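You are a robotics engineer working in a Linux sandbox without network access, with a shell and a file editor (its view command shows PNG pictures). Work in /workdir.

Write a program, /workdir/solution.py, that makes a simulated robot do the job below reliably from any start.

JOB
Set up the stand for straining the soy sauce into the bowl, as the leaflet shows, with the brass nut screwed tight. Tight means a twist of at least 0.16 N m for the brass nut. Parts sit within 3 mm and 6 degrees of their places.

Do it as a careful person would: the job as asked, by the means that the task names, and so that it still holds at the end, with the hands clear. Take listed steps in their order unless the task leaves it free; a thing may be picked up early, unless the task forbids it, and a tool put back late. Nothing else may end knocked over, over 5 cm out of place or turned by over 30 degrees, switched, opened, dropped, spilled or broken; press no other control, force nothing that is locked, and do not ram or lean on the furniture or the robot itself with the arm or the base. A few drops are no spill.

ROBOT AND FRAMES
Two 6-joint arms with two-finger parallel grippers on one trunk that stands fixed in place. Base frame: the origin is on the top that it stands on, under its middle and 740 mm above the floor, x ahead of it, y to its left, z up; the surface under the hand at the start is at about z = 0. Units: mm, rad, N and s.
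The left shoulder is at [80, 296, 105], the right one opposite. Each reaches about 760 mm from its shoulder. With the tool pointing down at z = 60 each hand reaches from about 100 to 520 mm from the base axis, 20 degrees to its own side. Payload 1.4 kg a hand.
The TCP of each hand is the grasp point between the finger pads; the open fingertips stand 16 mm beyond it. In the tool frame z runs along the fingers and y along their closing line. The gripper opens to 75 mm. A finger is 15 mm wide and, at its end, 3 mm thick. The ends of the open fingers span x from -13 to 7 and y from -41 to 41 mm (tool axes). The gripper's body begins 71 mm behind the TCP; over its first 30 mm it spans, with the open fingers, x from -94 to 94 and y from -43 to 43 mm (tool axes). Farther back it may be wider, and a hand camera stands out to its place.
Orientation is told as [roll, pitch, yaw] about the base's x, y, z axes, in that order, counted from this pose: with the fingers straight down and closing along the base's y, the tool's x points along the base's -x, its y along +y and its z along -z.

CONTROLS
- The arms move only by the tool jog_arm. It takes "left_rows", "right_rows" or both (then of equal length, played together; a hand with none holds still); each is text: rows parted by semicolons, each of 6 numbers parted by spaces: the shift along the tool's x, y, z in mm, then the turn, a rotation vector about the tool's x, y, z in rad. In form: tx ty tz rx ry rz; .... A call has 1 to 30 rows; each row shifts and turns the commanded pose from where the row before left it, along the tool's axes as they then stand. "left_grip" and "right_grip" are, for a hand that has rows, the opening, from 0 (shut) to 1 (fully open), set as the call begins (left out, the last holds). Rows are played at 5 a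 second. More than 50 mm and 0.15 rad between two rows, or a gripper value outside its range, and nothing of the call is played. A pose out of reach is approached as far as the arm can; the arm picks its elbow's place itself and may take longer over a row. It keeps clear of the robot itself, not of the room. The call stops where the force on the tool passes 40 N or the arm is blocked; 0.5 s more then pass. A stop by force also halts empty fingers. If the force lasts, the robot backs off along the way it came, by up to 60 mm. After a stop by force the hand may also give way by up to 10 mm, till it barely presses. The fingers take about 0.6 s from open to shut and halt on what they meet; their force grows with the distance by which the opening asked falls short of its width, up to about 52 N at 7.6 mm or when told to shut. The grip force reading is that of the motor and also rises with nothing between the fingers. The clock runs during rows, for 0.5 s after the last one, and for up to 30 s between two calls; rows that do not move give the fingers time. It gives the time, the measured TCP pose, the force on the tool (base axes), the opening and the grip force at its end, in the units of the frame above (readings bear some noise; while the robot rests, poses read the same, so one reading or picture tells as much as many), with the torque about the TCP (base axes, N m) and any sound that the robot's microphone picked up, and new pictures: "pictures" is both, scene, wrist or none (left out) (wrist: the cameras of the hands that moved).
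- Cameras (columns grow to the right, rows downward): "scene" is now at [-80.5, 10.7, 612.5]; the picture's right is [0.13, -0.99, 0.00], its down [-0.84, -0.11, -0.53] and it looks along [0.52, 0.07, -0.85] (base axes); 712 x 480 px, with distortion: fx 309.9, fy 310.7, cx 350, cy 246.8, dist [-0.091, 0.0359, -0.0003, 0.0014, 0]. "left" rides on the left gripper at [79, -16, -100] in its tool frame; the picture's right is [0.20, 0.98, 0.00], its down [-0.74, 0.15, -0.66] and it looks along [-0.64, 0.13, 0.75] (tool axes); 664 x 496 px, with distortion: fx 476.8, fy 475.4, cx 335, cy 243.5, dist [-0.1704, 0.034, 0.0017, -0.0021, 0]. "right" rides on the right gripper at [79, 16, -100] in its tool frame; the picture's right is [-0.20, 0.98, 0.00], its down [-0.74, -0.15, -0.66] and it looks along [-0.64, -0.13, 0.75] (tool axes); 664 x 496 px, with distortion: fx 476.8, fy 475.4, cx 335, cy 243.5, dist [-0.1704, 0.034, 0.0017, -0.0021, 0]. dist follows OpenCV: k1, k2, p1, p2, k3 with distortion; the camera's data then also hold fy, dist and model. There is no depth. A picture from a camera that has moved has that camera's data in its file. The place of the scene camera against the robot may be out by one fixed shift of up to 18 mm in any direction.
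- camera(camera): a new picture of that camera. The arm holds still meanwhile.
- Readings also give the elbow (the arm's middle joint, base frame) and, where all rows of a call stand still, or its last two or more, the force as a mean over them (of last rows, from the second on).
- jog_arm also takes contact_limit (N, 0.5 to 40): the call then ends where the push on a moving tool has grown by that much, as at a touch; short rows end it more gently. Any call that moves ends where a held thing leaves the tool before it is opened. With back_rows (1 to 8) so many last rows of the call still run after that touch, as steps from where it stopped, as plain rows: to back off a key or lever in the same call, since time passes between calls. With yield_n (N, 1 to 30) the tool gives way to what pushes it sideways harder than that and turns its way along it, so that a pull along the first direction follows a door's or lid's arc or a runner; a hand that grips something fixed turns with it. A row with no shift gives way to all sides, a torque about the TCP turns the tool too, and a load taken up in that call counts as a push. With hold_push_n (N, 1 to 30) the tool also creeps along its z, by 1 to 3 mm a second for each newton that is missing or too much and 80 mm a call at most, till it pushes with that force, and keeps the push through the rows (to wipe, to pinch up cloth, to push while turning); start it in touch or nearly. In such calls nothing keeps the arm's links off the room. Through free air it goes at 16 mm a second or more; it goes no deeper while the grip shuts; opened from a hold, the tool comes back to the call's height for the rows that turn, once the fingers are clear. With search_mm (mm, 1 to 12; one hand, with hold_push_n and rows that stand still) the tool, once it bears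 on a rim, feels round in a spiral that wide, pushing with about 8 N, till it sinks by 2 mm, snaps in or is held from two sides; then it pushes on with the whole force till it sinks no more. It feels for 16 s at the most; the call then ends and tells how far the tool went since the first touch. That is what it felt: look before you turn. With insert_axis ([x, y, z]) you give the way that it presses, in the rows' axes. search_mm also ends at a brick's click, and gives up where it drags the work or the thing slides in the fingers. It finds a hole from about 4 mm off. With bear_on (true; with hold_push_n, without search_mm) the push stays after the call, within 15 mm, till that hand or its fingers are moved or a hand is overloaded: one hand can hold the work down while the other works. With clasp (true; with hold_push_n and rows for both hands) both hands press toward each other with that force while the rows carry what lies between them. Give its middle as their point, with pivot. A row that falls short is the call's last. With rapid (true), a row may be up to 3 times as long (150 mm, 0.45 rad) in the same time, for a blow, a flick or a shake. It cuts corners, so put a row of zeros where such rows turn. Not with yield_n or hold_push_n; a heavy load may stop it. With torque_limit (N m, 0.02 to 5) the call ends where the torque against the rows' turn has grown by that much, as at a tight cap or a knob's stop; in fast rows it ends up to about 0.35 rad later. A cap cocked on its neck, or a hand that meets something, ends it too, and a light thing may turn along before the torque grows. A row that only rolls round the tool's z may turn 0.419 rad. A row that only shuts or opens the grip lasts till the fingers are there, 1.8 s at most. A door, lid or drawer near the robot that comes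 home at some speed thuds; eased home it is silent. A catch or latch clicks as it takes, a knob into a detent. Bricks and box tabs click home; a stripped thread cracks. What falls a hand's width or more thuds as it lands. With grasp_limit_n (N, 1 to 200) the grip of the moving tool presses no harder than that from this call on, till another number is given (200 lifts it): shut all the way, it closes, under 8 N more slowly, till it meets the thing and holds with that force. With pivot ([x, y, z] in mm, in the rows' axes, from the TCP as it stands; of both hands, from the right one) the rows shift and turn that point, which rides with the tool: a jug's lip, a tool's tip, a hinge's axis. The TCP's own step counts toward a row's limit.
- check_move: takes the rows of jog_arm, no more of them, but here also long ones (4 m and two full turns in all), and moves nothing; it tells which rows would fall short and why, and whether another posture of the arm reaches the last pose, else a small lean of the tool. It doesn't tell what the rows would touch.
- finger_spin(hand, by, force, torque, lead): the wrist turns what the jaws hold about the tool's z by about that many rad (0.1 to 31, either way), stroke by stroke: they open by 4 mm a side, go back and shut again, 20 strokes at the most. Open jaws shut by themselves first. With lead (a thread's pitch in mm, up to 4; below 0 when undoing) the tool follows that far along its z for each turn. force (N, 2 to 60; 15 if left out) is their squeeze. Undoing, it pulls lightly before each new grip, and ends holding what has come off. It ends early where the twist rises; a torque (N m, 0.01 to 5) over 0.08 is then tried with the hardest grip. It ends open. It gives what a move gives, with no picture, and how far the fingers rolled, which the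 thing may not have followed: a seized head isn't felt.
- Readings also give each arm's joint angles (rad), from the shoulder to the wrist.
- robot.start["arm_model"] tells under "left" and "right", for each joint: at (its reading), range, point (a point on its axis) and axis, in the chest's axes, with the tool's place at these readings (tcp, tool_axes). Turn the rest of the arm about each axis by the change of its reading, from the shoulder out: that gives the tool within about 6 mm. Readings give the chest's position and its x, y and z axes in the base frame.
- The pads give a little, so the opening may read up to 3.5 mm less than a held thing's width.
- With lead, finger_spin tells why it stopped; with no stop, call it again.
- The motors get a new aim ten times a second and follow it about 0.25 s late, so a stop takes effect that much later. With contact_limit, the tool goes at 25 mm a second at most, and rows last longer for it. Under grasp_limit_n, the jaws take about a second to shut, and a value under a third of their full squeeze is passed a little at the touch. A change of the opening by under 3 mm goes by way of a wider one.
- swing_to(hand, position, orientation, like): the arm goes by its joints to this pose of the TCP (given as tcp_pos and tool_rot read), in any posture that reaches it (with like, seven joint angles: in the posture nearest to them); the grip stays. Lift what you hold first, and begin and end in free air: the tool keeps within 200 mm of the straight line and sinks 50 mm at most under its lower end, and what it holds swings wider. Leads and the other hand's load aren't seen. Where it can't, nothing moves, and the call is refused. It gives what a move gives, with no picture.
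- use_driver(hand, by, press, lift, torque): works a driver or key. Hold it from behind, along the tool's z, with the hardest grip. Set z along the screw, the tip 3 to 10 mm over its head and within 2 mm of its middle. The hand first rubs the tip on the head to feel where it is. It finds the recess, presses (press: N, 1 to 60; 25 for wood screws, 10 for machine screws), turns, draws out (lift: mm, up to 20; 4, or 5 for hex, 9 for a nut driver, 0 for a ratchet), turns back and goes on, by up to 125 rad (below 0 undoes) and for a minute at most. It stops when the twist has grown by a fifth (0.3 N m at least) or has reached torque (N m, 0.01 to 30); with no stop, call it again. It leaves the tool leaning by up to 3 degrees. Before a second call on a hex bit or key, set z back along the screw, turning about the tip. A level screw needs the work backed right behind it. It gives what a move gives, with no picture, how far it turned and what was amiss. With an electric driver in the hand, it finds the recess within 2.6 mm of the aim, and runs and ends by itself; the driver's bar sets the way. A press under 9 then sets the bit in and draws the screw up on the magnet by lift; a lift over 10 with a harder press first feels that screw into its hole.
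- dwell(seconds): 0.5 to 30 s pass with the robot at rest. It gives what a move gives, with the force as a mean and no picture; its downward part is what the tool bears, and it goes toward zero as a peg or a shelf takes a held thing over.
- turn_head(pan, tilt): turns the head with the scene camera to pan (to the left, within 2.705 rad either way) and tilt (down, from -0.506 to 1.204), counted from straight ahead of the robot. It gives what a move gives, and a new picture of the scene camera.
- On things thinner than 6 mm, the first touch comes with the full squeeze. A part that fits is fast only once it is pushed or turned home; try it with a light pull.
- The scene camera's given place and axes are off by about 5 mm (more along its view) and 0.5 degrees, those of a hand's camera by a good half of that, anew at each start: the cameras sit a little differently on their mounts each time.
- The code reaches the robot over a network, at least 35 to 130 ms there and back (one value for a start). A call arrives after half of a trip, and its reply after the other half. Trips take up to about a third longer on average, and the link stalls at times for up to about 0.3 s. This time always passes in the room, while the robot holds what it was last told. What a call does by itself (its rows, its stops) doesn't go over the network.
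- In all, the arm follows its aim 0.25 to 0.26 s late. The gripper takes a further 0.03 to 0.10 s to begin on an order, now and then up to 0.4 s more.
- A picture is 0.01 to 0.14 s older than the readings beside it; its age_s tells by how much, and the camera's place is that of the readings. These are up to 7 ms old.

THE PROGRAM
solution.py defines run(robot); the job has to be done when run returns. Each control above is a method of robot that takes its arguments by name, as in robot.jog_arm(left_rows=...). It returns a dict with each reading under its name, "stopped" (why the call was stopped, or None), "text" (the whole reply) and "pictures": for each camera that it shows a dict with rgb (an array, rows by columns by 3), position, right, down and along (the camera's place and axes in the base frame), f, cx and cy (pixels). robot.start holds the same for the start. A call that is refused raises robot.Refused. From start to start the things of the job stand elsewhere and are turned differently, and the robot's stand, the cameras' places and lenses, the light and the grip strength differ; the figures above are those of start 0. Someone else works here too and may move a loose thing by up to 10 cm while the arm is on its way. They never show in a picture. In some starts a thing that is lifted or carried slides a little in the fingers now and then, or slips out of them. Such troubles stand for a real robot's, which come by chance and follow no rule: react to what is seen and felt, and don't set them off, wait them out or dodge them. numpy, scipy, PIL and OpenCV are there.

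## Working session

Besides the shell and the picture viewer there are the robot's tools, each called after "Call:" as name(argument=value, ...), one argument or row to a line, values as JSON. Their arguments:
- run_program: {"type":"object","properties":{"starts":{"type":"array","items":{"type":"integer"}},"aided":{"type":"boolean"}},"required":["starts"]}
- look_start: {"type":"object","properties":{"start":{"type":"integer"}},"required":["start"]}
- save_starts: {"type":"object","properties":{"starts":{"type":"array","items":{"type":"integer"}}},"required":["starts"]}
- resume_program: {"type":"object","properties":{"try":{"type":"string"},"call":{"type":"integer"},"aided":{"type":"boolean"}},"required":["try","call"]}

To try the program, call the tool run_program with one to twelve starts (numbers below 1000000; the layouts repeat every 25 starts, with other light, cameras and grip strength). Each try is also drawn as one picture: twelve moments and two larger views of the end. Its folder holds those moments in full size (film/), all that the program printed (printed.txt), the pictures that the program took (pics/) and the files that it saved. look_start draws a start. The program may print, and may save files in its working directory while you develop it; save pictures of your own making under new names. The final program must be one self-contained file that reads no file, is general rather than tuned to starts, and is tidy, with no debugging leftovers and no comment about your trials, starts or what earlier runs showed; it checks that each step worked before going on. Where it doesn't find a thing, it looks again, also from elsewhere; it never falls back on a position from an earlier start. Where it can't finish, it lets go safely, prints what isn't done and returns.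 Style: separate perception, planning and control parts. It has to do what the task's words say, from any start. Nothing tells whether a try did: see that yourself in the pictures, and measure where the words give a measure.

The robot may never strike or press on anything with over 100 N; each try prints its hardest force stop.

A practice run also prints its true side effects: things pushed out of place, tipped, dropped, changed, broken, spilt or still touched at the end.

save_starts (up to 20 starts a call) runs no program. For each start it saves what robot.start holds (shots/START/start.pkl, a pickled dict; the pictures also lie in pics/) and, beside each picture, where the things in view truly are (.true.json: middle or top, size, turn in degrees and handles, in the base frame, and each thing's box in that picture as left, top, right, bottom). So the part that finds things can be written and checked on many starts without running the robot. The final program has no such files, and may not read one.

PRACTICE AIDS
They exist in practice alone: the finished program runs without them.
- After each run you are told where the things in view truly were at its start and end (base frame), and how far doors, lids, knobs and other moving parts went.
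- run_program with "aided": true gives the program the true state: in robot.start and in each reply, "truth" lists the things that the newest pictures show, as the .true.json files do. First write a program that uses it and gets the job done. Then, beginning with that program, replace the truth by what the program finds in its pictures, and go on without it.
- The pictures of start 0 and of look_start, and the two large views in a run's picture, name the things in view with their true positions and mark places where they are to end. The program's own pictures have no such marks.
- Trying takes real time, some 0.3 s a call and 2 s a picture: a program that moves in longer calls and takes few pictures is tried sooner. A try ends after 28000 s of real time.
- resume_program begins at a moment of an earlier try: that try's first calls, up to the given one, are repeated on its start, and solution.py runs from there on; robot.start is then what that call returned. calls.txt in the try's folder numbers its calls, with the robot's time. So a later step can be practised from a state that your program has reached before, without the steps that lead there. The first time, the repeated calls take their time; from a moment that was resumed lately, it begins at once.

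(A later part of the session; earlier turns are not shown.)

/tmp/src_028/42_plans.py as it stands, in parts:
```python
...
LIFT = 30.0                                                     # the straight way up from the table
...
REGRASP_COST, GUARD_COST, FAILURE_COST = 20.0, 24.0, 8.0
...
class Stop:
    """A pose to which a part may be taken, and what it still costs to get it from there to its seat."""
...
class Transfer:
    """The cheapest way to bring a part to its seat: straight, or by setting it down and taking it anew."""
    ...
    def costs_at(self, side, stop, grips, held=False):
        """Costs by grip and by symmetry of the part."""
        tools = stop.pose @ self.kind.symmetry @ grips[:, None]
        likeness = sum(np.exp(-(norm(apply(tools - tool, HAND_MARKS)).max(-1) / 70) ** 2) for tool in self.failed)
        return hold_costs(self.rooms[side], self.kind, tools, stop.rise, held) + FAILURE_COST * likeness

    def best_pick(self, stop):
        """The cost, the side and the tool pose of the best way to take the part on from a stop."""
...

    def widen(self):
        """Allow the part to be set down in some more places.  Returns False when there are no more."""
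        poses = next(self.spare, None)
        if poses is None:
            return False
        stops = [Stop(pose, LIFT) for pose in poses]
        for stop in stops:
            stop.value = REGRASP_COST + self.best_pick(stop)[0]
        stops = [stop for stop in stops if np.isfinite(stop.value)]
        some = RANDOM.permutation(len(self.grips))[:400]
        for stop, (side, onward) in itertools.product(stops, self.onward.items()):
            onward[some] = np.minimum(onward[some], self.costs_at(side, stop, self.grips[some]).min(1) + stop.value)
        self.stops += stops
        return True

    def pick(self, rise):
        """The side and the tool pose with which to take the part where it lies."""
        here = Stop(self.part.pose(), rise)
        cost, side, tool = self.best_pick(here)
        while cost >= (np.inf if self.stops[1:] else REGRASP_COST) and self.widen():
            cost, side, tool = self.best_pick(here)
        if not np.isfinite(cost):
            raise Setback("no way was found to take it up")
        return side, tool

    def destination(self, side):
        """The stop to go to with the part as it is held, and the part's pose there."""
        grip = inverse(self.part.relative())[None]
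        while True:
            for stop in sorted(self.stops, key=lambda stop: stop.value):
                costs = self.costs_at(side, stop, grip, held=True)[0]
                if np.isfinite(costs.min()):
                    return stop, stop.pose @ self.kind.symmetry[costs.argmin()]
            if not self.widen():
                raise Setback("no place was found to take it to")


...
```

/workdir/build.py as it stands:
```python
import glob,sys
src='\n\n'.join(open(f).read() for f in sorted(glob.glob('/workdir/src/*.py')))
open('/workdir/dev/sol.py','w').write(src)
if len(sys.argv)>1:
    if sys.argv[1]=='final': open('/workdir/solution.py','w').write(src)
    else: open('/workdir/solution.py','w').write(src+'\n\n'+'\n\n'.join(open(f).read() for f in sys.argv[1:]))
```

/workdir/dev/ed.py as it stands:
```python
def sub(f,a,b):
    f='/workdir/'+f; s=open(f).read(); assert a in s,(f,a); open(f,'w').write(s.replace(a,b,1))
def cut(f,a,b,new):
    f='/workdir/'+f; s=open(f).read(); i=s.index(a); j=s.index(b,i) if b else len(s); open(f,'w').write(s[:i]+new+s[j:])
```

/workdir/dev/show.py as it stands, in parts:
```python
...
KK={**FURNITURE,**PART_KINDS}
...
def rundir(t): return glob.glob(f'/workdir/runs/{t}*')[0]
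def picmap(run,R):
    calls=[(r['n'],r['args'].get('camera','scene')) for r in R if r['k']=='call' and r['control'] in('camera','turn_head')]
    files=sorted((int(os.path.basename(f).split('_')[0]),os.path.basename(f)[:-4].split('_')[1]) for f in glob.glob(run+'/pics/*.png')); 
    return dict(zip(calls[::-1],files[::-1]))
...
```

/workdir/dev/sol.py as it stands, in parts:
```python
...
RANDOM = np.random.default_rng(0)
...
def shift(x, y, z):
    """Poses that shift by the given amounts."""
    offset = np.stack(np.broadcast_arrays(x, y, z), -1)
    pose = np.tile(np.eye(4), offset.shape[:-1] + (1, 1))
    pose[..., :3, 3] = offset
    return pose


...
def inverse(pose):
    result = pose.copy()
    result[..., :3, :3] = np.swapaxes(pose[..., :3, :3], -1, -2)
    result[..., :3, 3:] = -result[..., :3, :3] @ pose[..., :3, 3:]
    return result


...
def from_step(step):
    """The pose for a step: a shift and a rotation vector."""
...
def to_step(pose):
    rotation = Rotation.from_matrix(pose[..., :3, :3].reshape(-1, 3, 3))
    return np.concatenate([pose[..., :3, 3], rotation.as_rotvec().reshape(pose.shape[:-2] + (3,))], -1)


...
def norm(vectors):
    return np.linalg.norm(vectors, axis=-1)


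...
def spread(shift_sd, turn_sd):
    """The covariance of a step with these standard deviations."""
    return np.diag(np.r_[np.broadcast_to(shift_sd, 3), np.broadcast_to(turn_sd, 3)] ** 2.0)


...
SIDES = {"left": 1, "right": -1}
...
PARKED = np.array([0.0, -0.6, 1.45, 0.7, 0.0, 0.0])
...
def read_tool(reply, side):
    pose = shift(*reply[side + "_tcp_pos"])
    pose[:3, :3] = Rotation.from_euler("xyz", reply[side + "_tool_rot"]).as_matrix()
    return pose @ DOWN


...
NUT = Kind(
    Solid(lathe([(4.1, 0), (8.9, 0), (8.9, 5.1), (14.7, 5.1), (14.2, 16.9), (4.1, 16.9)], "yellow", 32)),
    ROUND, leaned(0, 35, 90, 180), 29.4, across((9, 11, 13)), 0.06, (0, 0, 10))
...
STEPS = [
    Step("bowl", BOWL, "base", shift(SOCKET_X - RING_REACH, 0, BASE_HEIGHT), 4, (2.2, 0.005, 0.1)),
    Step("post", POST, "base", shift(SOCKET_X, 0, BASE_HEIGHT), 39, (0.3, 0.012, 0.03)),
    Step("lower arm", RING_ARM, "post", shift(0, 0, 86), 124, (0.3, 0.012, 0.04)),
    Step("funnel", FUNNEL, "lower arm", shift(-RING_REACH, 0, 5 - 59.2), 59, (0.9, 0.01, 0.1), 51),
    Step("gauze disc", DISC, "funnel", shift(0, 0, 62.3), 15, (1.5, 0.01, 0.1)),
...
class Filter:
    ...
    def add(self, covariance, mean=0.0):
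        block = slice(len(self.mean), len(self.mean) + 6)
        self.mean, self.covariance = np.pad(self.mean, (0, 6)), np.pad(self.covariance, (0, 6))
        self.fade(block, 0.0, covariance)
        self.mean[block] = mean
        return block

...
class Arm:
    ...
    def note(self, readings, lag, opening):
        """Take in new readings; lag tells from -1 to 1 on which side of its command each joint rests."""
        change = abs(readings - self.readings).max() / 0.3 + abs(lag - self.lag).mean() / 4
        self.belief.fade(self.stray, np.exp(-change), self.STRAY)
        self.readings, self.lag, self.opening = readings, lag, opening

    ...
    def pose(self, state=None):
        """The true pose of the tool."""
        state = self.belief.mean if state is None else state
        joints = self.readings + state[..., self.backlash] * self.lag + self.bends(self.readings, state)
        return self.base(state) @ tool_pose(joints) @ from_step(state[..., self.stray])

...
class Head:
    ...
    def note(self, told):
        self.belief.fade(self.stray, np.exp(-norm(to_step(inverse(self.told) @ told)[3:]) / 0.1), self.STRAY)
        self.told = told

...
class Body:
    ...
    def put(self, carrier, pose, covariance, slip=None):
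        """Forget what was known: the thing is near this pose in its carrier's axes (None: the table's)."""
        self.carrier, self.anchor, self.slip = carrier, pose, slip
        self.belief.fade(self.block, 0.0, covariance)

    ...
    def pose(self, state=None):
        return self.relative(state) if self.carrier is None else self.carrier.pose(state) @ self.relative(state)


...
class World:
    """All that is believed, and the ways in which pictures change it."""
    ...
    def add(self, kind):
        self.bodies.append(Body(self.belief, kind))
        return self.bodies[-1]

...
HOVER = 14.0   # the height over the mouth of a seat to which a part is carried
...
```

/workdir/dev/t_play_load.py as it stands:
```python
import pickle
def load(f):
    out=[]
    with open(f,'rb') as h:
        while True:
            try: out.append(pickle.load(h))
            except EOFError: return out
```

View /workdir/view/m1.png

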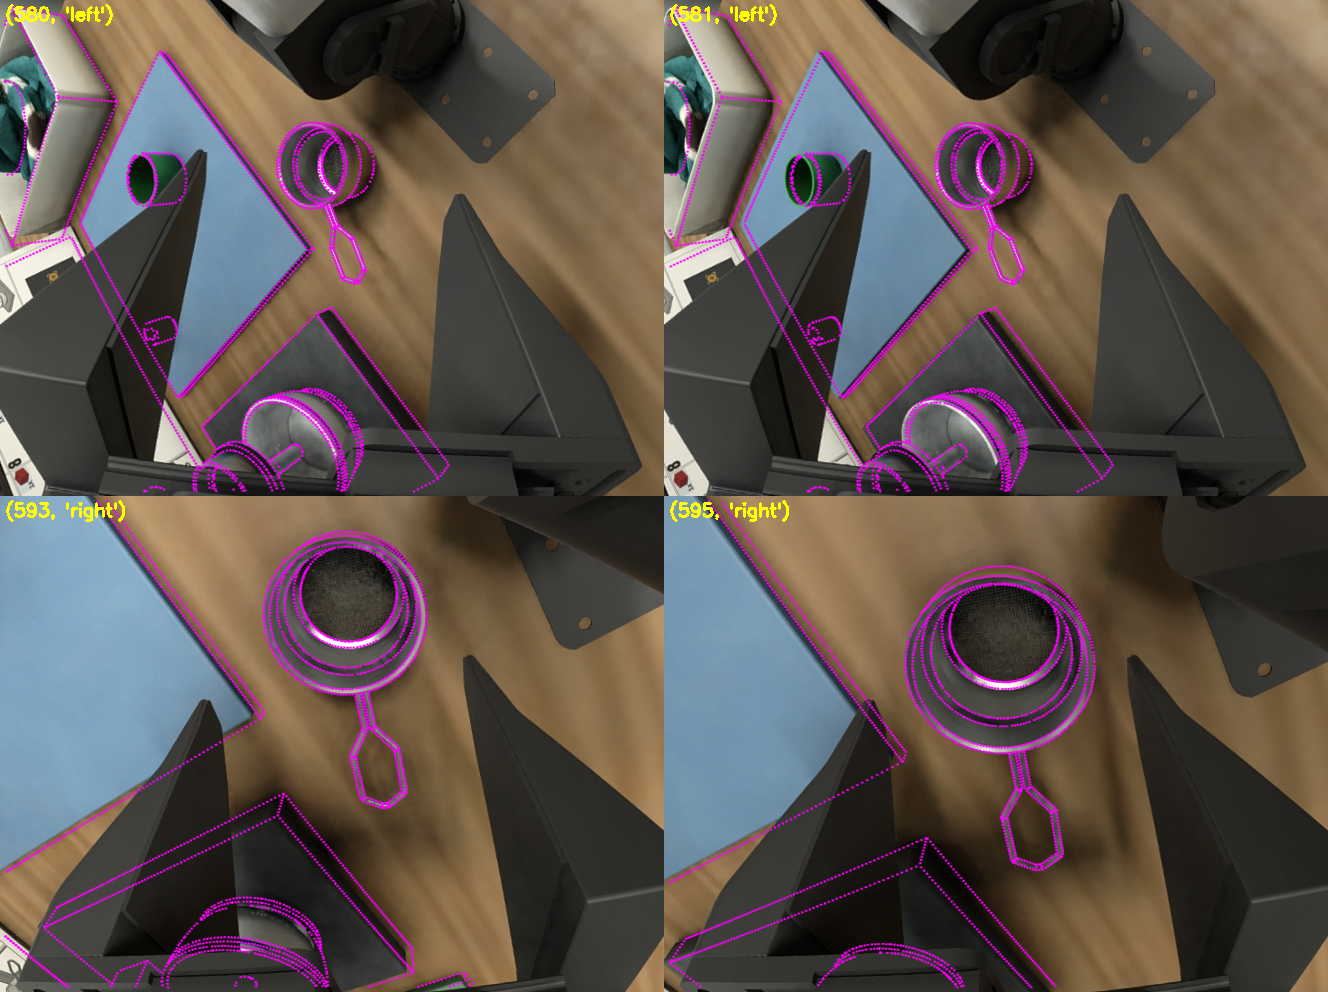

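```bash
cd /workdir/dev; cat > t_creep.py <<'E'
from show import *
np.set_printoptions(precision=1,suppress=True,linewidth=200)
for run in sys.argv[1:]:
    run=rundir(run); R=load(run+'/rec.pkl'); M=picmap(run,R); last=None; rows=[]
    for r in R:
        if r['k']!='call': continue
        if 'left_joint angles' in r['rep']: last=r['rep']
        if r['control']=='camera' and r['args']['camera']!='scene':
            s=r['args']['camera']; n,_=M[(r['n'],s)]; j=json.load(open(f'{run}/pics/{n:03d}_{s}.json'))
            P=shift(*j['position']); P[:3,:3]=Rotation.from_matrix(np.array([j['right'],j['down'],j['along']]).T).as_matrix()
            rows.append((r['n'],s,inverse(read_tool(last,s))@P,list(r['rep'].keys()),j.get('age_s')))
    for s in SIDES:
        rr=[x for x in rows if x[1]==s]; med=from_step(np.median([to_step(x[2]) for x in rr],0))
        d=np.array([to_step(inverse(med)@x[2])*[1,1,1,1e3,1e3,1e3] for x in rr]); size=norm(d[:,:3])+.1*norm(d[:,3:])
        print(os.path.basename(run),s,len(rr),'pct',np.percentile(size,[50,90,99]),[(rr[i][0],d[i]) for i in np.argsort(-size)[:3]])
print(rows[0][3:])
E
python3 t_creep.py 028_start206 028_start216 028_start222 028_start219
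```

```text
028_start206 left 106 pct [0.6 1.2 2.6] [(581, array([ 1.6, -1.5,  2.6, -2.2,  3.1,  0.6])), (238, array([-1.6, -0.3,  0.1,  0.2, -2.5, -9.4])), (19, array([ 1.3,  0.1,  0.1, -1.2, -7.4,  3.4]))]
028_start206 right 155 pct [0.8 1.6 2.2] [(116, array([-0.6, -2.2, -0.5,  5.4, -3.3, -1.2])), (630, array([ 0.7,  1.4,  0.5,  4. , -5.4,  0.6])), (182, array([-0.7,  0.4,  1.5,  3.6, -0.6, -0.9]))]
028_start216 left 147 pct [0.7 1.3 1.5] [(239, array([ 1.1,  0.1, -0.4,  2.6, -7.6,  5.9])), (406, array([-0.7, -0.5,  0.6, -3.8,  3.4, -0.2])), (44, array([-1. ,  0.1, -0.1, -0.8,  1.5, -4.9]))]
028_start216 right 101 pct [0.9 1.5 1.8] [(25, array([-1.2,  0.5,  0.2,  2. ,  5.5, -0.5])), (48, array([-1. , -0.5,  0. ,  0.6,  5.9, -2.4])), (23, array([-0.4, -0.7,  0.9,  2. , -5.2, -0.8]))]
028_start222 left 157 pct [0.7 1.2 1.6] [(234, array([-0.8, -0.3,  0.9, -4.2, -1.7, -0.9])), (332, array([-1.2, -0.5,  0.3,  1.6, -2.2,  0.1])), (580, array([-0.9, -0.1,  0.6, -4. , -1.2, -2.3]))]
028_start222 right 104 pct [1.2 1.9 2.2] [(106, array([-0.4,  1.6,  0.6, -1.5,  4.2,  0. ])), (104, array([0.4, 1.8, 0.5, 0.4, 0.5, 3.1])), (348, array([-0.7, -0.8,  0.5, -6.8,  1.7, -5.8]))]
028_start219 left 95 pct [0.6 1.3 1.6] [(397, array([ 0.4,  1.1, -0.6,  5. ,  0.2,  1.8])), (236, array([ 1.1,  0.2, -0. , -0. ,  1.8,  4.6])), (167, array([-1. ,  0.2, -0.1,  2.7, -1.2, -4.1]))]
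028_start219 right 156 pct [0.9 1.8 2.4] [(206, array([-2.1, -0.1, -0.1,  2.9, -1.6, -1.5])), (220, array([-1.1, -0.9, -1.5,  3.4, -0. , -0.6])), (201, array([-2. ,  0.3, -0.2,  3. , -1. ,  1. ]))]
(['stopped', 'text', 'taken'], 0.028)
```

```bash
cd /workdir/dev; cat > t_creep2.py <<'E'
from show import *
np.set_printoptions(precision=2,suppress=True,linewidth=200)
for run in sys.argv[1:]:
    run=rundir(run); R=[r for r in load(run+'/rec.pkl') if r['k']=='call']; M=picmap(run,R); rows=[]
    for i,r in enumerate(R):
        if r['control']=='camera' and r['args']['camera']!='scene':
            s=r['args']['camera']; n,_=M[(r['n'],s)]; j=json.load(open(f'{run}/pics/{n:03d}_{s}.json'))
            P=shift(*j['position']); P[:3,:3]=Rotation.from_matrix(np.array([j['right'],j['down'],j['along']]).T).as_matrix()
            a=next(x for x in R[i::-1] if 'left_joint angles' in x['rep']); b=next((x for x in R[i:] if 'left_joint angles' in x['rep']),None)
            if b is None: continue
            moved=lambda x: s+'_rows' in x['args'] or x['args'].get('hand')==s
            rows.append((s,inverse(read_tool(a['rep'],s))@P,inverse(read_tool(b['rep'],s))@P,moved(a),moved(b)))
    for s in SIDES:
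        rr=[x for x in rows if x[0]==s]; med=from_step(np.median([to_step(x[1]) for x in rr],0))
        for ma in (False,True):
            q=[x for x in rr if x[3]==ma and not x[4]]
            if q: print(os.path.basename(run),s,'moved before',ma,len(q),'vs prev',np.sqrt(np.mean([to_step(inverse(med)@x[1])**2 for x in q],0))*[1,1,1,1e3,1e3,1e3],'vs next',np.sqrt(np.mean([to_step(inverse(med)@x[2])**2 for x in q],0))*[1,1,1,1e3,1e3,1e3],'prev-next',np.sqrt(np.mean([to_step(x[1]@inverse(x[2]))**2 for x in q],0))*[1,1,1,1e3,1e3,1e3])
print(j)
E
python3 t_creep2.py 028_start206 028_start216 028_start222 028_start219
```

```text
028_start206 left moved before False 53 vs prev [0.21 0.35 0.22 0.68 0.88 0.6 ] vs next [0.24 0.32 0.22 0.78 1.27 0.72] prev-next [0.31 0.31 0.17 0.96 0.74 0.98]
028_start206 left moved before True 14 vs prev [0.24 0.41 0.34 2.7  2.21 1.39] vs next [0.35 0.44 0.14 1.41 2.48 1.35] prev-next [0.57 0.6  0.3  2.98 3.69 3.72]
028_start206 right moved before False 5 vs prev [0.83 0.34 0.22 0.97 1.1  0.35] vs next [0.68 0.27 0.26 0.65 1.3  0.78] prev-next [0.15 0.18 0.05 0.96 1.05 0.76]
028_start206 right moved before True 22 vs prev [0.36 0.51 0.44 1.59 1.93 1.63] vs next [0.86 0.7  0.47 2.12 5.94 5.21] prev-next [0.78 0.5  0.65 3.12 2.7  8.57]
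028_start216 left moved before False 18 vs prev [0.31 0.41 0.35 1.59 2.62 1.98] vs next [0.24 0.36 0.37 1.55 2.3  1.53] prev-next [0.09 0.25 0.05 1.17 0.79 1.71]
028_start216 left moved before True 16 vs prev [0.39 0.17 0.32 1.37 2.   1.67] vs next [0.42 0.83 0.35 1.92 2.29 2.63] prev-next [0.59 0.55 0.83 2.88 1.88 3.56]
028_start216 right moved before False 40 vs prev [0.3  0.23 0.29 1.6  1.12 1.02] vs next [0.35 0.19 0.38 1.25 1.58 1.11] prev-next [0.21 0.43 0.14 1.19 0.84 1.15]
028_start216 right moved before True 15 vs prev [0.48 0.37 0.54 1.55 3.14 1.86] vs next [0.63 0.28 0.46 2.19 2.9  1.88] prev-next [0.41 0.69 0.45 3.48 2.06 4.65]
028_start222 left moved before False 19 vs prev [0.37 0.35 0.35 0.95 0.63 0.89] vs next [0.32 0.4  0.43 0.97 0.89 0.72] prev-next [0.28 0.35 0.1  0.76 0.6  1.1 ]
028_start222 left moved before True 16 vs prev [0.26 0.36 0.23 1.19 1.32 1.34] vs next [0.48 0.73 0.27 2.33 1.12 1.85] prev-next [0.6  0.37 0.69 2.01 2.4  2.29]
028_start222 right moved before False 46 vs prev [0.18 0.73 0.47 1.29 0.86 0.67] vs next [0.32 0.78 0.55 1.38 0.88 0.81] prev-next [0.26 0.47 0.15 1.1  0.8  1.  ]
028_start222 right moved before True 14 vs prev [0.7  0.73 0.52 2.14 1.83 2.36] vs next [0.82 0.79 0.74 2.06 2.58 2.03] prev-next [0.62 0.56 0.55 2.38 3.03 4.87]
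028_start219 left moved before False 54 vs prev [0.23 0.3  0.25 0.79 0.66 0.83] vs next [0.35 0.35 0.24 0.78 1.09 0.94] prev-next [0.3  0.53 0.21 1.34 0.86 1.07]
028_start219 left moved before True 12 vs prev [0.53 0.47 0.52 2.31 1.46 2.52] vs next [0.65 0.5  0.48 2.58 1.58 3.41] prev-next [0.66 1.   0.56 3.82 4.32 4.74]
028_start219 right moved before True 20 vs prev [0.35 0.42 0.39 1.47 1.94 1.12] vs next [0.82 0.73 0.56 1.85 2.39 2.92] prev-next [0.6  0.55 0.74 2.06 2.41 4.48]
{'position': [404.9, 36.1, 219.8], 'right': [-0.0034, -0.0695, 0.9975], 'down': [-0.911, 0.4117, 0.0256], 'along': [-0.4125, -0.9086, -0.0648], 'f': 476.8, 'cx': 335.0, 'cy': 243.5, 'fy': 475.4, 'dist': [-0.1704, 0.034, 0.0017, -0.0021, 0], 'model': 'radial', 'age_s': 0.034}
```

```bash
cd /workdir; cat > /tmp/e3.py <<'E'
import sys; sys.path.insert(0,'dev')
from ed import *
sub('src/42_plans.py','''    def widen(self):
        """Allow the part to be set down in some more places.  Returns False when there are no more."""
''','''    def widen(self, favoured):
        """Allow the part to be set down in some more places.  Returns False when there are no more.

        Only some grips are tried there, first those that are favoured for each side.
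        """
''')
sub('src/42_plans.py','''        some = RANDOM.permutation(len(self.grips))[:400]
        for stop, (side, onward) in itertools.product(stops, self.onward.items()):
            onward[some] = np.minimum(onward[some], self.costs_at(side, stop, self.grips[some]).min(1) + stop.value)
''','''        for side, marks in favoured.items():
            onward, some = self.onward[side], np.argsort(RANDOM.random(len(self.grips)) - marks)[:400]
            for stop in stops:
                onward[some] = np.minimum(onward[some], self.costs_at(side, stop, self.grips[some]).min(1) + stop.value)
''')
sub('src/42_plans.py','''        while cost >= (np.inf if self.stops[1:] else REGRASP_COST) and self.widen():
            cost, side, tool = self.best_pick(here)
''','''        if cost >= REGRASP_COST:
            possible = {each: np.isfinite(self.costs_at(each, here, self.grips)).any(1) for each in SIDES}
            while cost >= (np.inf if self.stops[1:] else REGRASP_COST) and self.widen(possible):
                cost, side, tool = self.best_pick(here)
''')
sub('src/42_plans.py',"if not self.widen():","if not self.widen(dict.fromkeys(SIDES, 0)):")
E
python3 /tmp/e3.py; python3 build.py; cd dev; cat > t_206.py <<'E'
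from t_cup import *
class Rb:
    Refused=Exception
run=rundir(sys.argv[1]); R=load(run+'/rec.pkl')
r=[r for r in R if r['k']=='reg' and r['pic'][0]==int(sys.argv[2])][-1]; c=pickle.load(open(run+f'/ck_{sys.argv[3]}.pkl','rb'))
st=next(s for s in STEPS if s.part==sys.argv[4])
for it in range(4):
    W=World(); B={}
    for k,p in r['bodies']: B[k]=W.add(KK[k]); B[k].put(None,p,spread(1,.01)); B[k].trusted=k not in('tub','leaflet')
    for s in STEPS[:STEPS.index(st)]: B[s.part].put(B[s.host],inverse(B[s.host].pose())@B[s.part].pose(),spread(1,.01))
    for a in W.arms.values(): a.note(PARKED.copy(),np.zeros(6),75); a.looks=9
    W.table_depth=c['depth']; t0=time.time()
    for k,a in W.arms.items():
        for blk in (a.foot,a.offsets,a.flex): W.belief.mean[blk]=c['mean'][blk]
    T=Transfer(W,B[st.part],B[st.host].pose()@st.seat,st.travel+HOVER,[]); here=Stop(B[st.part].pose(),LIFT)
    if not it: print(len(T.grips),{e:int(np.isfinite(T.costs_at(e,here,T.grips)).any(1).sum()) for e in SIDES})
    try: side,tool=T.pick(LIFT); print(side,T.best_pick(here)[0],len(T.stops),time.time()-t0)
    except Setback as e: print(e,time.time()-t0)
E
python3 t_206.py 028_start206 578 nut cup
```

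```text
3022 {'left': 2, 'right': 78}
right 28.026336581728287 24 11.897801160812378
right 28.026336581728287 24 9.755046606063843
right 28.026336581728287 24 9.413778305053711
right 29.0771508073064 24 8.84919786453247
```

```bash
cd /workdir/runs; awk -F'[][ ]' '$2>=203 && $2<=236' 028_start219/log.txt | grep -v SLIP | cut -c1-190; cd ../dev; python3 show.py 028_start219 206 209 $(grep -E "reg \(" ../runs/028_start219/log.txt | awk -F'[][ ]' '$2>211 {print $2}' | uniq | head -2)
```

```text
[203 417s]   reg (203, 'right') [ 0.4 -0.1  0.6 -0.7 -3.6  1.7] 1.3s blue bo:0.59 gauze d:0.90 basket:0.88 funnel:0.71 
[204 420s] glide right [ 14.1  -1.6 -13.4] err [ 1.3 -0.   1.3  0.8 -1.6  1.9] F [-2.0, -0.5, 3.1] 75.0
[205 421s] trim 1 err [ 0.  -0.7 -0.4] [-0.2  8.  -0.5] bias [-4.7  0.3 -1.   3.  -5.8 -4.7] f [0.97, 0.92, 0.96, 0.89, 1.28, 0.68]
[206 421s]   reg (206, 'right') [-0.3 -0.1  0.7 -2.1 -3.7 -0.4] 1.0s blue bo:0.74 gauze d:0.95 basket:0.89 funnel:0.74 
[206 421s] trim 0 err [ 0.1  0.1 -1. ] [6.7 8.9 2.7] bias [-4.7  0.3 -1.   3.  -5.8 -4.7] f [0.97, 0.92, 0.96, 0.89, 1.28, 0.68]
[207 423s] opening right 0.0 -> 57.0 25.4
[208 425s] glide right [ 0.  0. 30.] err [ 0.1 -1.2  0.5 -6.  -0.3  0.1] F [-1.2, -0.7, -3.2] 52.3
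[209 425s]   reg (209, 'right') [ 0.1 -0.   0.  -1.7 -0.4  0.6] 1.8s blue bo:0.87 gauze d:0.91 basket:0.89 funnel:0.05  held [ 0. -0. -0.  0.  0.  0.]
[209 425s] RELOCATE funnel False [0. 0. 0. 0. 0. 0.]
[209 425s] hold funnel False tcp [-2.7  0.  74.3] z [0.7, 0.01, -0.71] | off [ -84.3 -427.1  -19.4] [  4.5 -12. ] yaw -8
[209 425s] SETBACK it has moved too far in the fingers
[210 431s] STOPPED stopped in row 1 (right hand): the held thing left the tool; the commanded pose is now the measured one
[211 431s] SETBACK the right arm was stopped: stopped in row 1 (right hand): the held thing left the tool; the commanded pose is now the measured one
[212 432s] opening right 0.0 -> 0.0 4.6
[214 434s] opening right 75.0 -> 74.5 0.1
[215 436s] glide right [-35.2  -0.6  35.5] err [ 0.5 -0.5 -0.1 -4.7  1.8  0.1] F [0.6, 0.3, -2.4] 74.5
[215 436s] note funnel [ 249.  -658.5   55. ] tilt 0.00
[216 438s] travel right 2 [-1.53, 0.08, 1.73, 1.03, 0.65, 1.12] short [ 2.9 -3.9  1.7  0.4 -4.6 -3. ]
[216 438s] aim right [ 249.  -658.5   55. ] dir [-0.05, -0.39, -0.92] range 258
[217 438s]   reg (217, 'right') [-0.   0.3  0.1 -1.6  0.1 -1.2] 0.2s blue bo:0.99 
[217 438s] note funnel [ 245.4 -665.    28.4] tilt 1.21
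[217 438s]   reg (217, 'right') [-0.1  0.   0.4  0.1 -0.4  0.1] 0.2s funnel:0.80 
[217 438s] confirm funnel 1.03 True
[218 442s] opening right 75.0 -> 74.5 0.0
[219 446s] travel right 2 [-1.18, 0.56, 1.23, 1.16, -0.02, 0.39] short [ 0.9  0.5  5.4 -4.9  0.6  0.9]
[220 446s]   reg (220, 'right') [ 0.7 -0.2  0.5  0.8  0.3  0.8] 1.2s funnel:0.85 
[221 448s] glide right [ -0.5  -4.1 -30.4] err [-1.2  2.2 -3.1  5.5  7.1  4.6] F [1.5, -1.3, 2.3] 74.5
[221 448s] trim 0 err [-1.2  2.2 -3.1] [5.5 7.1 4.6] bias [ 0.3 -0.9 -1.9  1.8 -1.2 -0.6] f [1.04, 0.93, 0.84, 0.87, 1.33, 0.73]
[222 448s]   reg (222, 'right') [ 0.5 -0.3  0.7 -0.4  0.1  0.5] 0.8s funnel:0.74 
[223 450s] glide right [  1.2  -4.9 -16.1] err [-0.9 -0.2  2.2 -1.7  1.4  0.2] F [0.5, 1.0, 2.9] 74.5
[224 452s] trim 1 err [0.1 0.4 1.1] [ 0.  -3.7 -0.3] bias [ 0.3  1.5 -0.5  1.1 -0.6 -0.1] f [1.04, 0.95, 0.86, 0.89, 1.33, 0.75]
[225 452s]   reg (225, 'right') [ 0.  -0.   0.1 -0.3 -0.1  0.4] 1.4s funnel:0.72 
[225 452s] trim 0 err [0.2 0.3 1.2] [-2.5  4.2 -4.3] bias [ 0.3  1.5 -0.5  1.1 -0.6 -0.1] f [1.04, 0.95, 0.86, 0.89, 1.33, 0.75]
[226 454s] opening right 0.0 -> 57.3 24.8
[227 456s] glide right [ 0.  0. 30.] err [ 0.3  0.5  0.2  3.7 -1.3 -0.4] F [0.1, 0.8, -4.2] 57.0
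[228 456s]   reg (228, 'right') [ 0.  0.  0.  0. -0. -0.] 2.2s funnel:0.80  held [  1.2  -0.    0.1   9.9 -44.4   1.3]
[228 456s] hold funnel True tcp [-6.2  0.  72.4] z [0.97, 0.01, -0.25] | off [ -88.1 -430.4  -47.5] [  -5.  -915.9] yaw -1558
[229 464s] travel right 3 [0.79, -0.79, 2.5, 0.29, -0.97, 0.41] short [ -4.3  -5.2  10.6  -5.3   5.6 -19.8]
[230 464s]   reg (230, 'right') [-0.1 -0.2 -0.   0.2 -1.1 -0. ] 1.9s post:0.93 funnel:0.69  held [  1.1  -0.    0.5   9.8 -20.9   0.9]
[230 464s] hold funnel True tcp [-6.6  0.  72.4] z [0.97, 0.01, -0.23] | off [ 0.2  1.4 75.1] [ 16.8 -23.2] yaw -268
[231 466s] opening left 75.0 -> 74.4 0.1
[232 472s] travel left 2 [-0.6, 0.77, 0.91, 1.08, -1.3, -0.98] short [ -4.1 -40.1  54.6 -75.8  -4.5 -54.3]
[232 472s] aim left [ 332.  -230.2  161.1] dir [0.13, -0.75, -0.65] range 268
[233 472s]   reg (233, 'left') [-1.   0.1 -0.2  0.5 -0.4 -1.6] 3.8s base:0.68 blue bo:0.87 post:0.74 bowl:0.79 spacer:0.73 lower a:0.85 cup:0.62 funnel:0.68  held [  1.1   0.    0.8   9.7 -2
[233 472s] hold funnel True tcp [-6.9 -0.  72.5] z [0.97, 0.0, -0.23] | off [ 1.4  0.  75. ] [ 17.9 -24.8] yaw -267
[235 483s] travel left 3 [-0.86, 0.15, 2.45, -0.94, -0.43, 1.82] short [ -8.9  16.2 -28.5  18.1  23.6  16.4]
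[235 483s] aim left [ 332.  -230.2  161.1] dir [-0.43, -0.9, -0.09] range 279
[236 483s]   reg (236, 'left') [-0.3  1.  -0.1  0.6  2.7  1.8] 1.0s base:0.74 bowl:0.82 gauze d:0.71 basket:0.78 lower a:0.91 cup:0.67 funnel:0.68  held [  0.9  -0.    1.    8.9 -20.7  -0.3]
[236 483s] hold funnel True tcp [-7.1  0.  72.3] z [0.97, 0.0, -0.23] | off [ 1.3  0.3 74.2] [ 19.1 -20.2] yaw -265
[236 483s] LINEUP (0, 0)
```

View /workdir/view/m1.png

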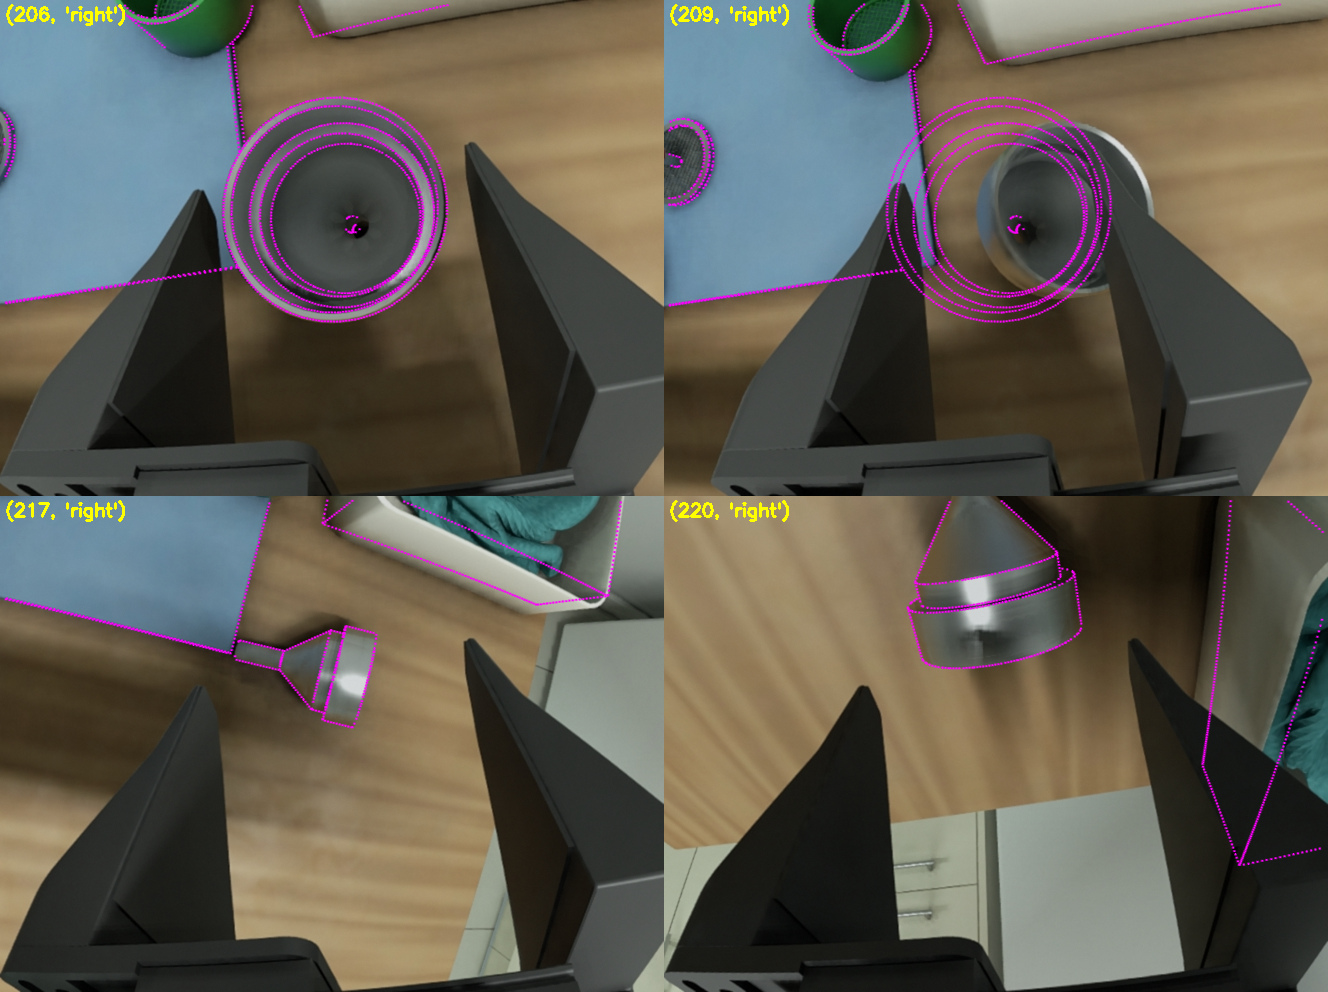

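```bash
cd /workdir; python3 build.py dev/x_dev.py; rm -rf /tmp/src_029; cp -r src /tmp/src_029; cat > dev/odd.sh <<'E'
#!/bin/bash
for d in /workdir/runs/$1_*; do echo "## $(basename $d) wiggles $(grep -c WIGGLE $d/log.txt) lineups $(grep -c LINEUP $d/log.txt) strokes $(grep -c NUT $d/log.txt) setdowns $(grep -c SETDOWN $d/log.txt)"; grep -E "SETBACK|SEEK|NO VIEW|RELOCATE.*True|ORIENT False|SOUND|Traceback" $d/log.txt | grep -v "torque grew" | cut -c1-140; done
E
chmod +x dev/odd.sh; dev/odd.sh 028
```

```text
## 028_start206 wiggles 4 lineups 10 strokes 27 setdowns 2
[578 1245s] SETBACK no way was found to take it up
[580 1281s] SETBACK no way was found to take it up
[581 1281s] SEEK basket False
## 028_start216 wiggles 5 lineups 10 strokes 28 setdowns 1
[625 1398s] SETBACK the left arm was stopped: stopped in row 5 (left hand): the arm was blocked; the commanded pose is now the measured one
## 028_start218 wiggles 3 lineups 10 strokes 28 setdowns 2
## 028_start219 wiggles 2 lineups 10 strokes 29 setdowns 1
[209 425s] SETBACK it has moved too far in the fingers
[211 431s] SETBACK the right arm was stopped: stopped in row 1 (right hand): the held thing left the tool; the commanded pose is now the mea
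## 028_start220 wiggles 4 lineups 10 strokes 27 setdowns 0
## 028_start221 wiggles 3 lineups 10 strokes 28 setdowns 2
## 028_start222 wiggles 4 lineups 10 strokes 27 setdowns 1
[260 552s] RELOCATE gauze disc True [-1.6  4.9  0.3 65.5 29.  -3.4]
[651 1441s] RELOCATE basket True [ 0.2  0.2  5.9  5.9 -7.6 -5.1]
## 028_start223 wiggles 7 lineups 10 strokes 28 setdowns 2
```

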